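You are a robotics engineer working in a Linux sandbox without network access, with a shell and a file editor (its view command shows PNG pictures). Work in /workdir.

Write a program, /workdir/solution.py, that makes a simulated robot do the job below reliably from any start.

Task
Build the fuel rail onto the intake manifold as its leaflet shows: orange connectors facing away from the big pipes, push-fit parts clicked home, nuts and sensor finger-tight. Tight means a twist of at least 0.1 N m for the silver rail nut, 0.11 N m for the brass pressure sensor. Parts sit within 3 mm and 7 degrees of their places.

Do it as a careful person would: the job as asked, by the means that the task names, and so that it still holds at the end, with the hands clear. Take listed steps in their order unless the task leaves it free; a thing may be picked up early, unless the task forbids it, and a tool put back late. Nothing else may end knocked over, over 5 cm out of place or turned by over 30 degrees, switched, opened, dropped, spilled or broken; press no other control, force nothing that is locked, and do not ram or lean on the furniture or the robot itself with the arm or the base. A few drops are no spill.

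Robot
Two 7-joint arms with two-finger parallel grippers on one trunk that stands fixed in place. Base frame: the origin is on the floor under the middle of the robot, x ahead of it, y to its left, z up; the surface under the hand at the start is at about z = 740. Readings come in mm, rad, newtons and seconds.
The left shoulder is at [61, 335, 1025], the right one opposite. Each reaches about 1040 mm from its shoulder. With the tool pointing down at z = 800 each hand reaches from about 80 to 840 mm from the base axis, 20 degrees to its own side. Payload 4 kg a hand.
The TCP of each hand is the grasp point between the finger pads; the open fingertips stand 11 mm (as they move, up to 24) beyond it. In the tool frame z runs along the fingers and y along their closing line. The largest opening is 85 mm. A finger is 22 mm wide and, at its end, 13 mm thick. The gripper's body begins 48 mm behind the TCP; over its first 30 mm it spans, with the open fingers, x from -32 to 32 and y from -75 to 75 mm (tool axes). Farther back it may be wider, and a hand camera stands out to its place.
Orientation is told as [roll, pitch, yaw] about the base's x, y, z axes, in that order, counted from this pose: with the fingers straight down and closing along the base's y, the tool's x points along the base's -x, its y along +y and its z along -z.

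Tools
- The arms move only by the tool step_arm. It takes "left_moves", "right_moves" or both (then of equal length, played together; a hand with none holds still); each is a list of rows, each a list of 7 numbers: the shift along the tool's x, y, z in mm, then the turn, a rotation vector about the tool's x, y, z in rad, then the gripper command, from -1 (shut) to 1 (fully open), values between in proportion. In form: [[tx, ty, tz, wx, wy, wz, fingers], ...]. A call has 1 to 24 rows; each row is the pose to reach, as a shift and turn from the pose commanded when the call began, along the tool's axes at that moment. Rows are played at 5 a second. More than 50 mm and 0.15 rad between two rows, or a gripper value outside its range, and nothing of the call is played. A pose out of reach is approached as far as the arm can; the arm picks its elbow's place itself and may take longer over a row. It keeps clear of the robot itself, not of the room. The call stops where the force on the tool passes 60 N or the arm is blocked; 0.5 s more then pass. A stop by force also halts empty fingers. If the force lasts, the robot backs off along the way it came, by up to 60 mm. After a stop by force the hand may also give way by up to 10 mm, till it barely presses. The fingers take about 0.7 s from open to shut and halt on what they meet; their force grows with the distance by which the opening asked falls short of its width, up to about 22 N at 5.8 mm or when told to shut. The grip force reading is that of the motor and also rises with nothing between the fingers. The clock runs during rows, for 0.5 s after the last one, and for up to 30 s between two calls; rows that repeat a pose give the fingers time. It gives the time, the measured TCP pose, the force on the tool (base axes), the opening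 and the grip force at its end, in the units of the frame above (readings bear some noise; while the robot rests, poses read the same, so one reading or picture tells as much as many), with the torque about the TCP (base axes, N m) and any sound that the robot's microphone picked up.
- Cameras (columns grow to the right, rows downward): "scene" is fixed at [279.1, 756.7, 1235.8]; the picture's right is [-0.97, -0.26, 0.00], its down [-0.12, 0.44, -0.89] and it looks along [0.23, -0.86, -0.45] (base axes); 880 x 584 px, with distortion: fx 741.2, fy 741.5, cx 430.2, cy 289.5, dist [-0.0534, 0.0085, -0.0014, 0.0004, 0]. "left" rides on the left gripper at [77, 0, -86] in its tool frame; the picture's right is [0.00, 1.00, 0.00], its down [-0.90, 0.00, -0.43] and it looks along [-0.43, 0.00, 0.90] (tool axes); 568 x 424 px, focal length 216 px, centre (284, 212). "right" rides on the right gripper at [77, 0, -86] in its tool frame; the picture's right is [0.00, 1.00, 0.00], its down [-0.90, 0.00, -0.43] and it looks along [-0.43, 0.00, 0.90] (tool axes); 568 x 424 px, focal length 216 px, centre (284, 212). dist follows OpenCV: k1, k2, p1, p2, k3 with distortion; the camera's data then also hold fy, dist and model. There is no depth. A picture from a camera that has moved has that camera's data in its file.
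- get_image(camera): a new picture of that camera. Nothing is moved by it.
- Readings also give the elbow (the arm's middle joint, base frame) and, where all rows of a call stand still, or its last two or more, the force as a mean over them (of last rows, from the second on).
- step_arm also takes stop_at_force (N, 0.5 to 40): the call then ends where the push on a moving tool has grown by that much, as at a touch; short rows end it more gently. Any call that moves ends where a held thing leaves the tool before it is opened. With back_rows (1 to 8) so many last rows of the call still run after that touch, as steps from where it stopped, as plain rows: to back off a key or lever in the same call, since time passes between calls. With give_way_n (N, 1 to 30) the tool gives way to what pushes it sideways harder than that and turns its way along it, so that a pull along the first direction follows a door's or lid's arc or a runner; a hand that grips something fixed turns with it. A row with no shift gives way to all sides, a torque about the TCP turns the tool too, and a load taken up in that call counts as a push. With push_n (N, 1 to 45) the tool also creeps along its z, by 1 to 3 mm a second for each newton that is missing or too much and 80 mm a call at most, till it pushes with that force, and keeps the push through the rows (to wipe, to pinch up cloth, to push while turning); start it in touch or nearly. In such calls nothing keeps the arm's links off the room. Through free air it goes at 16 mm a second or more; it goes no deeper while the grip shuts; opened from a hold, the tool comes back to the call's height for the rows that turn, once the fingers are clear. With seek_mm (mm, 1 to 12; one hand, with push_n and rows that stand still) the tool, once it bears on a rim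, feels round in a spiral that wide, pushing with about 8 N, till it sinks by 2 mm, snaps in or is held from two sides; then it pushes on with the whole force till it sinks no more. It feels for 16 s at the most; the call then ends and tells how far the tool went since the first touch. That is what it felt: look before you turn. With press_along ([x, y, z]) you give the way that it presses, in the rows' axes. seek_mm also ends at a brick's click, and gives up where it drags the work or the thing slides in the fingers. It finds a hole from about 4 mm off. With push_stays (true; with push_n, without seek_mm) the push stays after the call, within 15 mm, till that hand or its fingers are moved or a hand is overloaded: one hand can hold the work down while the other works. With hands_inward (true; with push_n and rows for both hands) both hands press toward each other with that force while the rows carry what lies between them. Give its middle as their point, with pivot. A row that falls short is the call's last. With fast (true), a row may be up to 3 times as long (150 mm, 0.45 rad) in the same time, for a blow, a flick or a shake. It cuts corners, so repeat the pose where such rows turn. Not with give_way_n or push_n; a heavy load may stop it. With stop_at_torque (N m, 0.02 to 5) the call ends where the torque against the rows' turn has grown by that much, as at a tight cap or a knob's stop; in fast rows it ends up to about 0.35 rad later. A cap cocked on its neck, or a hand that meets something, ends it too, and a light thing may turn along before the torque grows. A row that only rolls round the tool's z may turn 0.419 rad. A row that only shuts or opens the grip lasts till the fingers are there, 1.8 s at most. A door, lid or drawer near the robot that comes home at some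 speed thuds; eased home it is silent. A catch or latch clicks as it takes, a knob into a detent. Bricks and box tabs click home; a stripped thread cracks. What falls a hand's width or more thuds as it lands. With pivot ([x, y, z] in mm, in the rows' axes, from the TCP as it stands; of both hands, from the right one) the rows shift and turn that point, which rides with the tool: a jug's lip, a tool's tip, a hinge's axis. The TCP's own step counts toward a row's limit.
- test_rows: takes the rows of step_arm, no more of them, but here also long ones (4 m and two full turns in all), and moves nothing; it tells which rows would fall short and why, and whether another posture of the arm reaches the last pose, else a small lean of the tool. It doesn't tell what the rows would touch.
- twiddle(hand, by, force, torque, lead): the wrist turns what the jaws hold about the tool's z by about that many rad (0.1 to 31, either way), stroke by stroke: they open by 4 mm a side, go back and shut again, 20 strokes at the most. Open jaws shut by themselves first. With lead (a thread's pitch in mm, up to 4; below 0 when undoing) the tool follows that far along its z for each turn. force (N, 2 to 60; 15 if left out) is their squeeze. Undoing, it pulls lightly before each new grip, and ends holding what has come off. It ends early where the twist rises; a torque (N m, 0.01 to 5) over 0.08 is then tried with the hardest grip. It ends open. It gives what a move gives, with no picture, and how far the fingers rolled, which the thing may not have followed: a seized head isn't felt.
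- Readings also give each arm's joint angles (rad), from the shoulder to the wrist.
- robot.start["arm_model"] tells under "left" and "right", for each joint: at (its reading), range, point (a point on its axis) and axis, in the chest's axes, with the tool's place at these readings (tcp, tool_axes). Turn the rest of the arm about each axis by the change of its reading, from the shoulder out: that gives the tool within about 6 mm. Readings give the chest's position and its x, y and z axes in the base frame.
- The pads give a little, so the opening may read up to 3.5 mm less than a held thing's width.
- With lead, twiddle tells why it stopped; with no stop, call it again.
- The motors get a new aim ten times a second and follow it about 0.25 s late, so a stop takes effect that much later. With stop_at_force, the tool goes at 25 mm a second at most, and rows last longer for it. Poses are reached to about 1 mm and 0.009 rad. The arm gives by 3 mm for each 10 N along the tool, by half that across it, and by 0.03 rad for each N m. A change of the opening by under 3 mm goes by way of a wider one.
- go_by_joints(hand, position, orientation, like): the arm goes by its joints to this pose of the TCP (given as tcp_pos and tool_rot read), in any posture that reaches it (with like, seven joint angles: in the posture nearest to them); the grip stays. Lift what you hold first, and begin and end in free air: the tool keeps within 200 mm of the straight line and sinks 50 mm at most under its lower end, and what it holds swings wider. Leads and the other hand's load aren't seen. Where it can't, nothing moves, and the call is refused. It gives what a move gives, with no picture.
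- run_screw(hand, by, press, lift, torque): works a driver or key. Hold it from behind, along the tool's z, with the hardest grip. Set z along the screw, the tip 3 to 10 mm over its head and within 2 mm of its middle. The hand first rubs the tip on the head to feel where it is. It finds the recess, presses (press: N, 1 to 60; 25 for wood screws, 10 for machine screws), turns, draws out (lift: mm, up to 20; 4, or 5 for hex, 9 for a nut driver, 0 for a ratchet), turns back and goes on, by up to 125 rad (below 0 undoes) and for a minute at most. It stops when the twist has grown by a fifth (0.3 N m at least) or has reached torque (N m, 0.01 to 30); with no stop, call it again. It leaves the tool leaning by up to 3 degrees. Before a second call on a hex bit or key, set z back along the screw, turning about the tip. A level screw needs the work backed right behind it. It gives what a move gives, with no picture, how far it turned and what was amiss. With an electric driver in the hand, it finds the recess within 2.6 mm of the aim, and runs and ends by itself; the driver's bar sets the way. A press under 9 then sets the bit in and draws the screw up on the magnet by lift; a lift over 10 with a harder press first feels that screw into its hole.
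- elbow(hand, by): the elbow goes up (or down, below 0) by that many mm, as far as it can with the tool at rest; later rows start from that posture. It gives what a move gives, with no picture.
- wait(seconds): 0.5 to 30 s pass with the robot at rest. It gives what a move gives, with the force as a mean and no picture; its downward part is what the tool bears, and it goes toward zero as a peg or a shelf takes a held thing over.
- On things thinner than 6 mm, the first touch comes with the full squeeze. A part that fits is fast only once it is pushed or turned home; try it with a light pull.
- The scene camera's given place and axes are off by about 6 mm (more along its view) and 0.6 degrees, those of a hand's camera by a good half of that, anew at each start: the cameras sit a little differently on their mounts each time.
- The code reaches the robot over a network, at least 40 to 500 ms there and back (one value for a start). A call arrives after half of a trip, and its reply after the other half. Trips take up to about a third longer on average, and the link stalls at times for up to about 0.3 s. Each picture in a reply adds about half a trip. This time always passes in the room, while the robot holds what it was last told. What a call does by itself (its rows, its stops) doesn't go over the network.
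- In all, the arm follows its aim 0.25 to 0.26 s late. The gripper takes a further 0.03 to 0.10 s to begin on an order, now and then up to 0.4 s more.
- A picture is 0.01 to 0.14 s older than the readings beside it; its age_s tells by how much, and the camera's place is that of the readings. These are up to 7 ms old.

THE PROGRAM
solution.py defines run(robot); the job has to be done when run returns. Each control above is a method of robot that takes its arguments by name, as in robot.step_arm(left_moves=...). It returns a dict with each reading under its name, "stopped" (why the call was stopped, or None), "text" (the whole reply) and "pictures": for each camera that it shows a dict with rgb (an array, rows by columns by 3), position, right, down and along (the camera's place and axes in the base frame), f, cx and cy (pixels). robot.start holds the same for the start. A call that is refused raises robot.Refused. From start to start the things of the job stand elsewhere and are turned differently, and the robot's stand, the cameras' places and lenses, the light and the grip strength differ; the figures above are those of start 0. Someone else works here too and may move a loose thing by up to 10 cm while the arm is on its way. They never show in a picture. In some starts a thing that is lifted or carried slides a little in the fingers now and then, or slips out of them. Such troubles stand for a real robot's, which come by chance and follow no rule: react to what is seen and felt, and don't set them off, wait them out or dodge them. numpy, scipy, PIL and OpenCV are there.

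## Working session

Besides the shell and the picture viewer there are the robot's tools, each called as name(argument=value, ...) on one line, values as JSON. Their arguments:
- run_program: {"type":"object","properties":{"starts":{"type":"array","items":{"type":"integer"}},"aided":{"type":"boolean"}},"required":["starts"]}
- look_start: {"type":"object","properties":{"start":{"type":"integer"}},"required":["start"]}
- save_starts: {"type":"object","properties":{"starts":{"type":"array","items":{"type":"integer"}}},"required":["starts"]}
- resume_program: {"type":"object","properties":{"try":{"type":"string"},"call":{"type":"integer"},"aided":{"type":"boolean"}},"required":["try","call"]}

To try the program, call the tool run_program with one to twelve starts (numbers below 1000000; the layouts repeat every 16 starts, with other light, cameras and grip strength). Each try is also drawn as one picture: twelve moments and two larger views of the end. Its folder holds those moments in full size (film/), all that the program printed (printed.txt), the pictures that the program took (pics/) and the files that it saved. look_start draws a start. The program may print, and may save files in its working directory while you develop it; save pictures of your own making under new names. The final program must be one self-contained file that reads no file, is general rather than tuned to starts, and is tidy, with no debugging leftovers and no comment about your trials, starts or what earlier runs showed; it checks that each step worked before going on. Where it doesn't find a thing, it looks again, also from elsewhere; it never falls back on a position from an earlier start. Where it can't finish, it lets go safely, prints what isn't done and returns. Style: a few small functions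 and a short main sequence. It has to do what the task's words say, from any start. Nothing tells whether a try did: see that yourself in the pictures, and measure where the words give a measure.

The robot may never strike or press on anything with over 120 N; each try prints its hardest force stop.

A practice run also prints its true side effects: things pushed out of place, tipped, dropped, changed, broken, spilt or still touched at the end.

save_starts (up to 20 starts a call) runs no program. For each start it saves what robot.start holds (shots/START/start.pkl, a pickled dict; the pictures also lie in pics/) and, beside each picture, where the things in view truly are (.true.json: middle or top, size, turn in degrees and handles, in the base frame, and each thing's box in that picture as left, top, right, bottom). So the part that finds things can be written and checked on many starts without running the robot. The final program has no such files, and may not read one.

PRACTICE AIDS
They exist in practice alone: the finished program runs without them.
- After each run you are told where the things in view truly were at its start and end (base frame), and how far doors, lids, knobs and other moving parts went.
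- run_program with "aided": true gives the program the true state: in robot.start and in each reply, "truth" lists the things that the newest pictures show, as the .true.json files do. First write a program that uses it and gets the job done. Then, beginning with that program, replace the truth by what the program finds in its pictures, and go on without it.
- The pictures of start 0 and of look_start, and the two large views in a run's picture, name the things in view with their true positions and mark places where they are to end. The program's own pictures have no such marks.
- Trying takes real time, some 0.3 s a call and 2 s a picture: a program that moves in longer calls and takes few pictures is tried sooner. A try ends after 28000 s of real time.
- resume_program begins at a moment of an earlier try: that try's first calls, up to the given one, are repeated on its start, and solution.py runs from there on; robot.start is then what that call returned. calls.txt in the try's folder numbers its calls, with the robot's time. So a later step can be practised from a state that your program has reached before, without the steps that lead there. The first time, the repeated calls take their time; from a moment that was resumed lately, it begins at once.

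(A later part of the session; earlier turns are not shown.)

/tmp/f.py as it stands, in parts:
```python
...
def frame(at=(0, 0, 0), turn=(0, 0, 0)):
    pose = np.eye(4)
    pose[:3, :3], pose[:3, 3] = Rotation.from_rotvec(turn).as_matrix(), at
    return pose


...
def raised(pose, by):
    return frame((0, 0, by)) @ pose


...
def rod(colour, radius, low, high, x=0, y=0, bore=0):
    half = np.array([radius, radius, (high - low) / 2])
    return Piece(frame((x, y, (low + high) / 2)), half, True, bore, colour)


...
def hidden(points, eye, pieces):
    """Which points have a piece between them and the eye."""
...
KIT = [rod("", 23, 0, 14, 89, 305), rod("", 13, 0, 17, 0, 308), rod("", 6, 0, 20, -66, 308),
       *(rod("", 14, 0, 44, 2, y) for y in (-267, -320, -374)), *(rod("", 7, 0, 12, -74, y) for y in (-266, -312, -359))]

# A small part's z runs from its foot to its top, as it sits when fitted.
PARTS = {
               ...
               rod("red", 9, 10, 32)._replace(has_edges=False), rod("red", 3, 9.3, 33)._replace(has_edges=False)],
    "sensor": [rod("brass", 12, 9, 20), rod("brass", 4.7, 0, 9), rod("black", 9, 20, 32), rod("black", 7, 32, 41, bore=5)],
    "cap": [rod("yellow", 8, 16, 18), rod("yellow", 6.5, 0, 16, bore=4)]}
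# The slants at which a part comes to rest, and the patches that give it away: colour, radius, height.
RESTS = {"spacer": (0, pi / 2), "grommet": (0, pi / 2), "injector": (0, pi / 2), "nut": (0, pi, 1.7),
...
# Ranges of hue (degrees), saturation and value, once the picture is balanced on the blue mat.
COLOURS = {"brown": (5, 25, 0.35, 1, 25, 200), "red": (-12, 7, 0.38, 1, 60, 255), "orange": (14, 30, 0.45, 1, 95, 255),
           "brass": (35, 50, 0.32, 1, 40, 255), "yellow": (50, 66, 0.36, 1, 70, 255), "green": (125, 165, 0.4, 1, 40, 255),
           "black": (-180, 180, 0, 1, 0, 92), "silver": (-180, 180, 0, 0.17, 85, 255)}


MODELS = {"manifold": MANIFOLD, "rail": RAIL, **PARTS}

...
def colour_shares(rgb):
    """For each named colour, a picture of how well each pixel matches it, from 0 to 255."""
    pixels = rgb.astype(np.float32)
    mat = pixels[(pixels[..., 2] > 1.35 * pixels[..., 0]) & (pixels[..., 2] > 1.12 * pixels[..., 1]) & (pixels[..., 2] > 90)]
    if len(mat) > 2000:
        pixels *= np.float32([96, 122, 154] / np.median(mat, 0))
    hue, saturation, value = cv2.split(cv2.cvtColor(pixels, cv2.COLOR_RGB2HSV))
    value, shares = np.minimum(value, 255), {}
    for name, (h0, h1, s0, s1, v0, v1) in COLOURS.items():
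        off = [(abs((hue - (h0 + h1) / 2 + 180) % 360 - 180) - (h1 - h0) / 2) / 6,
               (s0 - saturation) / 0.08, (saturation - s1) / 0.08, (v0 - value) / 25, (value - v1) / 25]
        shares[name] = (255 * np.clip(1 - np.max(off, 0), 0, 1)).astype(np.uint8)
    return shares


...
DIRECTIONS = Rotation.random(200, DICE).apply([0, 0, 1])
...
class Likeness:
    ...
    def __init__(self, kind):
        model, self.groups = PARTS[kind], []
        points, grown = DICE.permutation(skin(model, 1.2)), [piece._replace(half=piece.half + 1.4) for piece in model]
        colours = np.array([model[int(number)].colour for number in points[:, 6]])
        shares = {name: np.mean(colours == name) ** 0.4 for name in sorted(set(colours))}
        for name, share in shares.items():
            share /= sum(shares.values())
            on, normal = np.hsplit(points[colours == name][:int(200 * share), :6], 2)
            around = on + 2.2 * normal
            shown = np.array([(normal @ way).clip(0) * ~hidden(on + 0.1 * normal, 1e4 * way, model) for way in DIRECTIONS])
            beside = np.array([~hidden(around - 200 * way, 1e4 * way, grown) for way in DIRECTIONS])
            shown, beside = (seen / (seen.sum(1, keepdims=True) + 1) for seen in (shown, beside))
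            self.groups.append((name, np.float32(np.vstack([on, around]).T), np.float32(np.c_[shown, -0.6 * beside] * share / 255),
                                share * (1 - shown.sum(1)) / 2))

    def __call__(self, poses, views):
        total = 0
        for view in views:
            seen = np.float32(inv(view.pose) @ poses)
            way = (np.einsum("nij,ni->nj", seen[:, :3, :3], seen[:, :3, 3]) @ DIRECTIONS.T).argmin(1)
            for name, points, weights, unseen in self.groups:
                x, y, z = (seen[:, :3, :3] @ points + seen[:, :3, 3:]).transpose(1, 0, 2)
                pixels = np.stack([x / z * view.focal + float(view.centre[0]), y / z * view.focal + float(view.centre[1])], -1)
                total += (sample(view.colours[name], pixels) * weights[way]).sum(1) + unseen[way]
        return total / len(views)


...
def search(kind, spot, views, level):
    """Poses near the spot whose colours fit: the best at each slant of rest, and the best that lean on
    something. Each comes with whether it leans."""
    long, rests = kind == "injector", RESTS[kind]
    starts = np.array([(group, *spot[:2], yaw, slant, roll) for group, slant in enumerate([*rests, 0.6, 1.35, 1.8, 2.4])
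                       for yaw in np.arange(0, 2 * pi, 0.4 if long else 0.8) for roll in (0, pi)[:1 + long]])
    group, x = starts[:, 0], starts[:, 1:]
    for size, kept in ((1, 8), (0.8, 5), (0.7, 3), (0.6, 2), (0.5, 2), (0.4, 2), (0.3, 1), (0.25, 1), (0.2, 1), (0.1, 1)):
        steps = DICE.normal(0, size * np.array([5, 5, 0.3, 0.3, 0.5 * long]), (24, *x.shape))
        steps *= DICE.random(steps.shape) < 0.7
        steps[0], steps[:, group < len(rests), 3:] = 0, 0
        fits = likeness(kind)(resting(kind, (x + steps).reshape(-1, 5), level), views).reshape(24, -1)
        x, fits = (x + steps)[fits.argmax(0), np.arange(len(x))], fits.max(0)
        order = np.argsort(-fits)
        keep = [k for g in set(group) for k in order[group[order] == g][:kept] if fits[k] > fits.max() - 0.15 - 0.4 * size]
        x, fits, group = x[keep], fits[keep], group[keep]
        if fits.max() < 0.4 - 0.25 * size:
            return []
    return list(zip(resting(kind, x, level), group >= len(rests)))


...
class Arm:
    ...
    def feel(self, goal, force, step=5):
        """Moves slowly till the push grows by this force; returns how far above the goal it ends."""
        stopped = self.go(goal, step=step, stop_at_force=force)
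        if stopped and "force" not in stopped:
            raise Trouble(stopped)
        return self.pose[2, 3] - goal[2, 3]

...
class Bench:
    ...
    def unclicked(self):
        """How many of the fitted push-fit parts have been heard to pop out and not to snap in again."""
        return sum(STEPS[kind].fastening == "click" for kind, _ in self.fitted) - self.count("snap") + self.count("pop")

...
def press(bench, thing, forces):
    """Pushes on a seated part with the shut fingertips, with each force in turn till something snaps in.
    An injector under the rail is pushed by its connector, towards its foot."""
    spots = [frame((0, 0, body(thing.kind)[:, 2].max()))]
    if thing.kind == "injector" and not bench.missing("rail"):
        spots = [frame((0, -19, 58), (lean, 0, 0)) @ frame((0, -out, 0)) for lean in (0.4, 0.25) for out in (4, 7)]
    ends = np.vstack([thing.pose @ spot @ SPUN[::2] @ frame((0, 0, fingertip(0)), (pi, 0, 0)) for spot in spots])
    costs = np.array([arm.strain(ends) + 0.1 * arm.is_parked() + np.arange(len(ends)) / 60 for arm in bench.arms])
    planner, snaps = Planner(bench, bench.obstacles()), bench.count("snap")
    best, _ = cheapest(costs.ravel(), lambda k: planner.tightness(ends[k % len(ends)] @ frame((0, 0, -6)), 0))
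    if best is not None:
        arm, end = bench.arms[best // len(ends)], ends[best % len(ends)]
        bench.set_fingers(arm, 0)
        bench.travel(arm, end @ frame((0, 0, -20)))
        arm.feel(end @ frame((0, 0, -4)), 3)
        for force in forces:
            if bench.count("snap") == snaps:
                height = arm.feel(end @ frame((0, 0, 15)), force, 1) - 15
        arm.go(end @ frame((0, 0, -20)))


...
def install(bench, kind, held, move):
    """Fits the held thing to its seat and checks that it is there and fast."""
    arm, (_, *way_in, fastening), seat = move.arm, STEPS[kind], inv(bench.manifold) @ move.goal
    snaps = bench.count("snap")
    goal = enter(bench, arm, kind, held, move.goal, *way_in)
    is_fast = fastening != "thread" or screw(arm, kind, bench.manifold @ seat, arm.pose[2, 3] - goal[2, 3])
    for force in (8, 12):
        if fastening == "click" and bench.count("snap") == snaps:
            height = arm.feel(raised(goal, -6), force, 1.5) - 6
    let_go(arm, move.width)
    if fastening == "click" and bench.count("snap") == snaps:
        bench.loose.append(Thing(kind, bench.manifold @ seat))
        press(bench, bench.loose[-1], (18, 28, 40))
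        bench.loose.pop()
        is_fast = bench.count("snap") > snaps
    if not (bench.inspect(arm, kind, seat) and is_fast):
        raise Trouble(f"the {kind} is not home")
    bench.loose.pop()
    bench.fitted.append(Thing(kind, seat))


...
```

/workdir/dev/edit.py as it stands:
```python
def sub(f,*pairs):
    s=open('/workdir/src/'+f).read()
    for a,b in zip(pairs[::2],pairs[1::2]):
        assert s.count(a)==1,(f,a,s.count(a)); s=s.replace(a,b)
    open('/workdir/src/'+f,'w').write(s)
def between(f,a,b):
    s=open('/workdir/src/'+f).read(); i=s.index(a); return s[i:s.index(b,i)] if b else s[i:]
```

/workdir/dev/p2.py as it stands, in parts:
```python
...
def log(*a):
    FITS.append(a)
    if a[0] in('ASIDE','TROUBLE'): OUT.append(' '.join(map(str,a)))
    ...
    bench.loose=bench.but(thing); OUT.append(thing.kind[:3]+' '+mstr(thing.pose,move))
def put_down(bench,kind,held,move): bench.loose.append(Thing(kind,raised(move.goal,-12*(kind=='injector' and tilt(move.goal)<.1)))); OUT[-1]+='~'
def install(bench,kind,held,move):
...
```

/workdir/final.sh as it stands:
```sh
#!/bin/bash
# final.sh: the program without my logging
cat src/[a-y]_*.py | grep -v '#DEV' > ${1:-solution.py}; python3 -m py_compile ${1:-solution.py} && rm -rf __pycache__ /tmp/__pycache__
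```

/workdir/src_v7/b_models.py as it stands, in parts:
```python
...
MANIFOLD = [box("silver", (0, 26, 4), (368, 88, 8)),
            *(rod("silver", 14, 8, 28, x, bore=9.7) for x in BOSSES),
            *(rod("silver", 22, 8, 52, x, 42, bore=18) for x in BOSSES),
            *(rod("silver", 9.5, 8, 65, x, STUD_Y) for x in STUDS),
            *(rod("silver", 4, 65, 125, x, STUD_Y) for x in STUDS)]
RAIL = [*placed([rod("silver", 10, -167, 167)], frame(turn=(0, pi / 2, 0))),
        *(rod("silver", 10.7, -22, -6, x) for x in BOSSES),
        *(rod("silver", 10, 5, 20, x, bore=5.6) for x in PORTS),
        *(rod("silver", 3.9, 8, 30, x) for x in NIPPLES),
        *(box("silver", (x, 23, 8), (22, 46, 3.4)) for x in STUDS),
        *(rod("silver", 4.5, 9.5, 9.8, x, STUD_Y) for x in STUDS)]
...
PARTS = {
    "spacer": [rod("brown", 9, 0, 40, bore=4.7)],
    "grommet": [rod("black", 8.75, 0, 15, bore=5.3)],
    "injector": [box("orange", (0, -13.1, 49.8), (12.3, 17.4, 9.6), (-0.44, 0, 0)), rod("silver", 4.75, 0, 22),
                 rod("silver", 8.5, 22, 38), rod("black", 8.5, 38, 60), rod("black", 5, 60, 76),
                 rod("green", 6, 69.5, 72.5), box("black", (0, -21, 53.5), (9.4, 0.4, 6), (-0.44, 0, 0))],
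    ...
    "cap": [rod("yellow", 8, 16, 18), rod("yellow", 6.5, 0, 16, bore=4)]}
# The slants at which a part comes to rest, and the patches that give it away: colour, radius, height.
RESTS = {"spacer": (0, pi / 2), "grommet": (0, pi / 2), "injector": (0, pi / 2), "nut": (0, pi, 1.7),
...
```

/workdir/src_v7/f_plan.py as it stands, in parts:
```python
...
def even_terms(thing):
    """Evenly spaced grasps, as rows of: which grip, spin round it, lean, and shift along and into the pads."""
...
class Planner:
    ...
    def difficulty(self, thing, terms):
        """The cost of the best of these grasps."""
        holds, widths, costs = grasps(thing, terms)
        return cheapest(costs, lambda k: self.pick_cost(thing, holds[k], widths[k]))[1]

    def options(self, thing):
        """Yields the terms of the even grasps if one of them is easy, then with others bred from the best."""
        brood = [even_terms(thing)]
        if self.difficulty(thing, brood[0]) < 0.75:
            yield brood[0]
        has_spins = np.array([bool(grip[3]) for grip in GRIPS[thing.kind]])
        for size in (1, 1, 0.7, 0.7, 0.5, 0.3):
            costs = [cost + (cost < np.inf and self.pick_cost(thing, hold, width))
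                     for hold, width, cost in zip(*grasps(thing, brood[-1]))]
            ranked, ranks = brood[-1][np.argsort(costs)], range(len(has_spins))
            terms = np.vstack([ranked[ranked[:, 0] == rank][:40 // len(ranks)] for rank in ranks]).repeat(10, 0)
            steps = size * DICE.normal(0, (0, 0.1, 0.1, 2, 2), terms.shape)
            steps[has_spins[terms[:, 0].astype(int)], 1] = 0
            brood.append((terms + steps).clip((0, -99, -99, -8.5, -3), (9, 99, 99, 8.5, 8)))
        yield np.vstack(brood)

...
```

```bash
cd /workdir && python3 - <<'E'
exec(open('dev/edit.py').read())
sub('b_models.py','''       *(rod("", 14, 0, 44, 2, y) for y in (-267, -320, -374)), *(rod("", 7, 0, 12, -74, y) for y in (-266, -312, -359))]
''','''       *(rod("", 14, 0, 44, 2, y) for y in (-267, -320, -374)),
       *(rod("", 7, 0, 12, -74, y) for y in (-266, -312, -359))]
''',
'''    "sensor": [rod("brass", 12, 9, 20), rod("brass", 4.7, 0, 9), rod("black", 9, 20, 32), rod("black", 7, 32, 41, bore=5)],
''','''    "sensor": [rod("brass", 12, 9, 20), rod("brass", 4.7, 0, 9), rod("black", 9, 20, 32),
               rod("black", 7, 32, 41, bore=5)],
''',
between('b_models.py','COLOURS = {','MODELS ='),
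'''COLOURS = {"brown": (5, 25, 0.35, 1, 25, 200), "red": (-12, 7, 0.38, 1, 60, 255),
           "orange": (14, 30, 0.45, 1, 95, 255), "brass": (35, 50, 0.32, 1, 40, 255),
           "yellow": (50, 66, 0.36, 1, 70, 255), "green": (125, 165, 0.4, 1, 40, 255),
           "black": (-180, 180, 0, 1, 0, 92), "silver": (-180, 180, 0, 0.17, 85, 255)}
''')
sub('c_vision.py','''    mat = pixels[(pixels[..., 2] > 1.35 * pixels[..., 0]) & (pixels[..., 2] > 1.12 * pixels[..., 1]) & (pixels[..., 2] > 90)]
''','''    red, green, blue = cv2.split(pixels)
    mat = pixels[(blue > 1.35 * red) & (blue > 1.12 * green) & (blue > 90)]
''')
sub('d_parts.py','''            shown = np.array([(normal @ way).clip(0) * ~hidden(on + 0.1 * normal, 1e4 * way, model) for way in DIRECTIONS])
''','''            shown = np.array([(normal @ way).clip(0) * ~hidden(on + 0.1 * normal, 1e4 * way, model)
                              for way in DIRECTIONS])
''',
'''            self.groups.append((name, np.float32(np.vstack([on, around]).T), np.float32(np.c_[shown, -0.6 * beside] * share / 255),
                                share * (1 - shown.sum(1)) / 2))
''','''            weights, unseen = np.c_[shown, -0.6 * beside] * share / 255, share * (1 - shown.sum(1)) / 2
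            self.groups.append((name, np.float32(np.vstack([on, around]).T), np.float32(weights), unseen))
''',
'''            seen = np.float32(inv(view.pose) @ poses)
''','''            seen, (column, row) = np.float32(inv(view.pose) @ poses), view.centre.tolist()
''',
'''                pixels = np.stack([x / z * view.focal + float(view.centre[0]), y / z * view.focal + float(view.centre[1])], -1)
''','''                pixels = np.stack([x / z * view.focal + column, y / z * view.focal + row], -1)
''',
'''    for size, kept in ((1, 8), (0.8, 5), (0.7, 3), (0.6, 2), (0.5, 2), (0.4, 2), (0.3, 1), (0.25, 1), (0.2, 1), (0.1, 1)):
''','''    for size, kept in zip((1, 0.8, 0.7, 0.6, 0.5, 0.4, 0.3, 0.25, 0.2, 0.1), (8, 5, 3, 2, 2, 2, 1, 1, 1, 1)):
''',
'''        order = np.argsort(-fits)
        keep = [k for g in set(group) for k in order[group[order] == g][:kept] if fits[k] > fits.max() - 0.15 - 0.4 * size]
''','''        order, least = np.argsort(-fits), fits.max() - 0.15 - 0.4 * size
        keep = [k for g in set(group) for k in order[group[order] == g][:kept] if fits[k] > least]
''')
sub('h_job.py','''                height = arm.feel(end @ frame((0, 0, 15)), force, 1) - 15
                log("  press", force, height, bench.unclicked())  #DEV
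''','''                arm.feel(end @ frame((0, 0, 15)), force, 1)
                log("  press", force, arm.pose[2, 3] - end[2, 3], bench.unclicked())  #DEV
''','''            height = arm.feel(raised(goal, -6), force, 1.5) - 6
            log("  push", height)  #DEV
''','''            arm.feel(raised(goal, -6), force, 1.5)
            log("  push", arm.pose[2, 3] - goal[2, 3])  #DEV
''')
E
./final.sh /tmp/f.py; awk 'length>120{print FILENAME":"FNR": "$0}' /tmp/f.py; sed -n 255,266p /tmp/f.py; cat dev/par.sh; rm -f dev/w*.pkl; (timeout 560 bash dev/par.sh p2.py 2>&1 | cut -c1-420)
```

```text
           "injector": [("orange", 6, 11), ("orange", 6, 53)], "damper": [("red", 15, 20)],
           "sensor": [("brass", 11, 16), ("black", 8, 32)], "cap": [("yellow", 8, 12)]}
# Ranges of hue (degrees), saturation and value, once the picture is balanced on the blue mat.
COLOURS = {"brown": (5, 25, 0.35, 1, 25, 200), "red": (-12, 7, 0.38, 1, 60, 255),
           "orange": (14, 30, 0.45, 1, 95, 255), "brass": (35, 50, 0.32, 1, 40, 255),
           "yellow": (50, 66, 0.36, 1, 70, 255), "green": (125, 165, 0.4, 1, 40, 255),
           "black": (-180, 180, 0, 1, 0, 92), "silver": (-180, 180, 0, 0.17, 85, 255)}
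MODELS = {"manifold": MANIFOLD, "rail": RAIL, **PARTS}


def grip(height, width, depth=5, x=0, turn=(0, 0, 0), spins=()):
    """A round stretch for the pads: its frame, its width, and how far the tips reach past it."""
python3 -u dev/$1 0 1 2 3 4 5 6 7 > /tmp/o1 2>&1 & python3 -u dev/$1 8 9 10 11 12 13 14 15 > /tmp/o2 2>&1; wait; cat /tmp/o1 /tmp/o2
S 0 25s 17 
Traceback (most recent call last):
  File "/workdir/dev/p2.py", line 32, in <module>
    advance(B,kind)
    ~~~~~~~^^^^^^^^
  File "/workdir/src/h_job.py", line 304, in advance
    transfer(bench, thing, moves[0], install if len(moves) == 1 else put_down)
    ~~~~~~~~^^^^^^^^^^^^^^^^^^^^^^^^^^^^^^^^^^^^^^^^^^^^^^^^^^^^^^^^^^^^^^^^^^
  File "/workdir/src/h_job.py", line 253, in transfer
    draw_in(bench, move.arm, apply(held, body(thing.kind)))
                             ~~~~~^^^^^^^^^^^^^^^^^^^^^^^^
  File "/workdir/src/a_geometry.py", line 46, in apply
    return np.asarray(points, float) @ pose[:3, :3].T + pose[:3, 3]
                                       ~~~~^^^^^^^^
TypeError: 'NoneType' object is not subscriptable
S 8 24s 17 dam0.45 sen0.46
Traceback (most recent call last):
  File "/workdir/dev/p2.py", line 32, in <module>
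    advance(B,kind)
    ~~~~~~~^^^^^^^^
  File "/workdir/src/h_job.py", line 304, in advance
    transfer(bench, thing, moves[0], install if len(moves) == 1 else put_down)
    ~~~~~~~~^^^^^^^^^^^^^^^^^^^^^^^^^^^^^^^^^^^^^^^^^^^^^^^^^^^^^^^^^^^^^^^^^^
  File "/workdir/src/h_job.py", line 253, in transfer
    draw_in(bench, move.arm, apply(held, body(thing.kind)))
                             ~~~~~^^^^^^^^^^^^^^^^^^^^^^^^
  File "/workdir/src/a_geometry.py", line 46, in apply
    return np.asarray(points, float) @ pose[:3, :3].T + pose[:3, 3]
                                       ~~~~^^^^^^^^
TypeError: 'NoneType' object is not subscriptable
```

```bash
cd /workdir && sed -i 's/^def put_down(bench,kind,held,move): bench.loose/def draw_in(*a): pass\n&/; s/OUT.append(thing.kind\[:3\]+. .+mstr(thing.pose,move))$/&; return np.eye(4)/' dev/p2.py && (timeout 575 bash dev/par.sh p2.py 2>&1 | cut -c1-330)
```

```text
S 0 2s 17 
    |; inj r17 0>2~; inj r17 30>60~; inj l76 20>17~; inj r17 30>60~; inj l17 45>45~; inj r17 29>60~; cap r16 15>15 21s
S 1 27s 17 gro0.45
    ASIDE injector; inj r76 1>0~; |; spa r18 15>15; inj l17 14>15; inj l17 30>60~; inj r17 1>3~; inj l17 30>60~; inj r17 17>16~; inj l17 45>45 T0.8~; dam l34 44>10~; dam r34 35>45; sen l25 15>15; cap l16 41>45 84s
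S 2 22s 17 sen0.44
    |; gro r18 15>15; inj r76 19>30~; inj r17 30>60~; inj l17 44>45~; inj l17 29>60~; inj l17 29>60~; rai l20 15>15~; rai l20 33>33; cap l16 15>15 69s
S 3 18s 17 
    |; spa l18 15>15; inj l10 0>3 T0.8~; inj r17 45>45~; inj l10 1>1~; inj l17 45>45~; inj l17 0>2~; inj l17 45>45~; inj l17 44>45~; rai l20 14>15~; rai l20 33>33 46s
S 4 34s 16 inj0.42 sen0.48 spa0.46 cap0.49
    |; inj r17 38>30~; inj l17 1>2~; inj l17 45>45~; inj l17 29>60~; inj r17 30>60~; rai l20 15>15~; rai l20 15>15; NONE no nut is in sight []; dam l34 60>40~; dam l34 20>60; cap l18 4>4~; cap r16 41>45 50s
S 5 24s 17 
    |; inj l76 13>15~; inj r17 30>60~; inj l17 29>60~; inj l17 45>45~; inj r17 1>2~; inj r17 30>60~; cap r16 24>24; cap r16 15>15 43s
S 6 19s 17 sen0.46
    |; inj r10 2>1~; inj r17 45>45~; inj l17 29>60~; inj l76 3>0~; inj r17 45>45~; inj r76 2>0~; inj r17 45>45~; dam l34 60>40~; dam r34 35>45; cap r16 30>30 38s
S 7 18s 17 
    |; inj l76 2>0~; inj r17 30>60~; inj l76 6>4~; inj r17 30>60~; inj r17 29>60~; inj r17 44>45~; cap l16 15>15 37s
RSS 306.796
S 8 2s 17 
    |; gro r18 15>15; inj l17 44>45~; inj l17 29>60~; inj r76 4>0~; inj r17 45>45~; inj r17 1>2~; inj r17 30>60~; rai l20 21>21; nut l15 26>26; dam r34 10>10~; dam r34 20>60 37s
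S 9 21s 17 
    |; inj l17 29>60~; inj r12 2>2~; inj r17 30>60~; inj r12 19>1~; inj r17 30>60~; inj l17 29>60~; dam l34 23>10~; dam r34 35>45; cap r16 15>15 46s
S 10 27s 17 
    ASIDE injector; inj r17 3>4~; |; inj l17 45>45~; inj l17 2>2~; inj l17 45>45~; inj l17 29>60~; inj r17 30>60~; rai l20 15>15; nut l15 15>15; cap r16 15>15; cap r16 15>15 50s
S 11 25s 17 
    |; spa r18 15>15; inj l17 16>15; inj l17 0>0~; inj r17 45>45~; inj r17 1>3~; inj r17 30>60~; inj r17 1>2~; inj l17 45>45~; rai l20 15>16 45s
S 12 28s 17 sen0.40
    |; gro r18 15>15; inj r76 4>0~; inj l17 30>60~; inj r76 14>15~; inj l17 30>60~; inj l17 14>15~; inj l17 30>60~; inj l17 48>45~; cap l16 15>15 48s
S 13 18s 17 sen0.49
    |; spa l18 15>15; inj l17 29>60~; inj l17 0>2~; inj r17 30>60~; inj l17 29>60~; inj l17 29>60~; inj r17 15>15; rai l20 0>1; dam r34 15>15; sen l25 39>63; cap r16 1>1; cap r16 12>6~; cap l16 41>45 51s
S 14 18s 17 sen0.49
    ASIDE nut; nut r15 0>0~; |; inj r17 2>1~; inj r17 30>60~; inj l17 1>3~; inj r17 30>60~; inj r17 2>1~; inj r17 30>60~; inj r17 0>2~; inj r17 30>60~; cap l16 15>15 51s
S 15 31s 17 inj0.47 sen0.36 spa0.46 gro0.48
    |; ASIDE injector; inj l17 41>30~; inj l17 29>60~; inj l17 30>60~; inj l17 0>1~; inj r17 30>60~; rai r20 21>20~; rai r20 30>30; nut r15 15>15; cap r16 15>15 123s
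RSS 368.764
```

```bash
cd /workdir && grep -H "TAKE rail" runs/02[567]_start*/log.txt | sed 's/runs.//; s/.log.txt//' | cut -c1-130
```

```text
025_start35:TAKE rail left 20 lean 18.468 17.975 T 0.2 [555.8 102.3 840.3] tilt 0.2 yaw -90.0
025_start37:TAKE rail left 20 lean 0.044 0.203 T 0.0 [506.2 53.0 840.2] tilt 0.2 yaw -89.9
025_start46:TAKE rail right 20 lean 0.112 0.34 T 0.0 [450.8 -40.0 840.1] tilt 0.1 yaw -91.9
025_start47:TAKE rail right 20 lean 26.98 26.98 T 0.2 [680.9 -53.6 761.0] tilt 0.4 yaw 91.5
025_start47:TAKE rail right 20 lean 31.648 31.257 T 0.4 [520.2 -28.8 841.0] tilt 0.1 yaw -87.5
026_start48:TAKE rail right 20 lean 0.021 0.31 T 0.0 [524.4 0.4 840.0] tilt 0.2 yaw -89.6
026_start49:TAKE rail left 20 lean 0.028 0.063 T 0.0 [455.5 152.2 840.2] tilt 0.2 yaw -89.9
026_start50:TAKE rail left 20 lean 15.292 15.292 T 0.0 [621.6 33.2 761.0] tilt 0.3 yaw 98.9
026_start50:TAKE rail left 20 lean 15.0 14.772 T 0.4 [461.0 -1.2 840.5] tilt 0.2 yaw -90.4
026_start54:TAKE rail left 20 lean 0.267 0.304 T 0.0 [554.7 54.1 839.9] tilt 0.2 yaw 83.2
026_start55:TAKE rail right 20 lean 0.012 0.481 T 0.0 [569.2 -33.2 840.3] tilt 0.3 yaw -91.8
026_start57:TAKE rail left 20 lean 0.099 0.551 T 0.0 [520.4 42.2 840.8] tilt 0.1 yaw -88.8
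026_start58:TAKE rail right 20 lean 14.699 15.043 T 0.0 [564.6 -3.0 839.9] tilt 0.3 yaw -88.0
026_start59:TAKE rail left 20 lean 15.0 15.048 T 0.2 [506.6 103.3 840.0] tilt 0.3 yaw -90.1
026_start60:TAKE rail left 20 lean 0.093 0.234 T 0.0 [407.3 85.8 840.3] tilt 0.5 yaw -90.2
027_start51:TAKE rail left 20 lean 18.249 18.005 T 0.2 [556.1 102.7 840.8] tilt 0.2 yaw -90.1
027_start52:TAKE rail left 20 lean 11.31 11.693 T 0.2 [568.7 85.2 840.2] tilt 0.4 yaw -91.4
027_start53:TAKE rail left 20 lean 0.187 0.463 T 0.0 [506.1 52.8 840.2] tilt 0.3 yaw -90.0
027_start62:TAKE rail right 20 lean 0.047 0.498 T 0.0 [450.6 -39.6 839.8] tilt 0.4 yaw -92.0
027_start63:TAKE rail right 20 lean 20.904 20.904 T 0.0 [681.7 -53.4 761.4] tilt 0.3 yaw 91.5
027_start65:TAKE rail left 20 lean 0.083 0.1 T 0.0 [455.7 152.8 840.5] tilt 0.3 yaw -89.9
027_start66:TAKE rail left 20 lean 15.269 15.269 T 0.0 [621.3 33.6 761.1] tilt 0.4 yaw 99.0
027_start66:TAKE rail left 20 lean 15.0 14.969 T 0.4 [459.9 -2.2 839.6] tilt 0.3 yaw -90.0
027_start70:TAKE rail left 20 lean 0.234 0.301 T 0.0 [554.4 54.0 840.3] tilt 0.1 yaw 83.1
027_start71:TAKE rail right 20 lean 0.007 0.085 T 0.0 [568.3 -33.3 839.8] tilt 0.0 yaw -91.8
027_start72:TAKE rail left 20 lean 33.297 33.156 T 0.4 [516.5 52.9 839.8] tilt 0.2 yaw 91.8
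027_start76:TAKE rail left 20 lean 0.095 0.161 T 0.0 [408.6 85.5 840.5] tilt 0.2 yaw -89.8
```

```bash
cd /workdir && python3 - <<'E'
exec(open('dev/edit.py').read())
sub('f_plan.py','''        """Yields the terms of the even grasps if one of them is easy, then with others bred from the best."""
        brood = [even_terms(thing)]
        if self.difficulty(thing, brood[0]) < 0.75:
''','''        """Yields the terms of the even grasps if a small part has an easy one, then with others bred from them."""
        brood = [even_terms(thing)]
        if thing.kind in PARTS and self.difficulty(thing, brood[0]) < 0.75:
''')
sub('b_models.py','''"silver": (-180, 180, 0, 0.17, 85, 255)}
MODELS = {"manifold": MANIFOLD, "rail": RAIL, **PARTS}
''','''"silver": (-180, 180, 0, 0.17, 85, 255)}
''','''# The slants at which a part comes to rest''','''MODELS = {"manifold": MANIFOLD, "rail": RAIL, **PARTS}
# The slants at which a part comes to rest''')
E
python3 -u dev/p2.py 0 2 3 > /tmp/o1 2>&1 & python3 -u dev/p2.py 4 15 8 > /tmp/o2 2>&1; wait; cat /tmp/o1 /tmp/o2 | grep -o -E "^S [0-9]+|rai [^;]*"; python3 dev/r1.py | tail -1; ./mk.sh
```

```text
S 0
S 2
rai r20 32>32
S 3
rai l20 19>20 28s
S 4
rai l20 11>11
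S 15
rai r20 23>23~
rai r20 22>22
S 8
rai l20 26>26
['r20 15>15 T0.0 x34 -> [677.5 -30.0 761.5] tilt 0.0 yaw 90.0', 'r20 30>30 T0.2 x-2 -> [520.5 -29.4 840.5] tilt 0.0 yaw -87.3']
```

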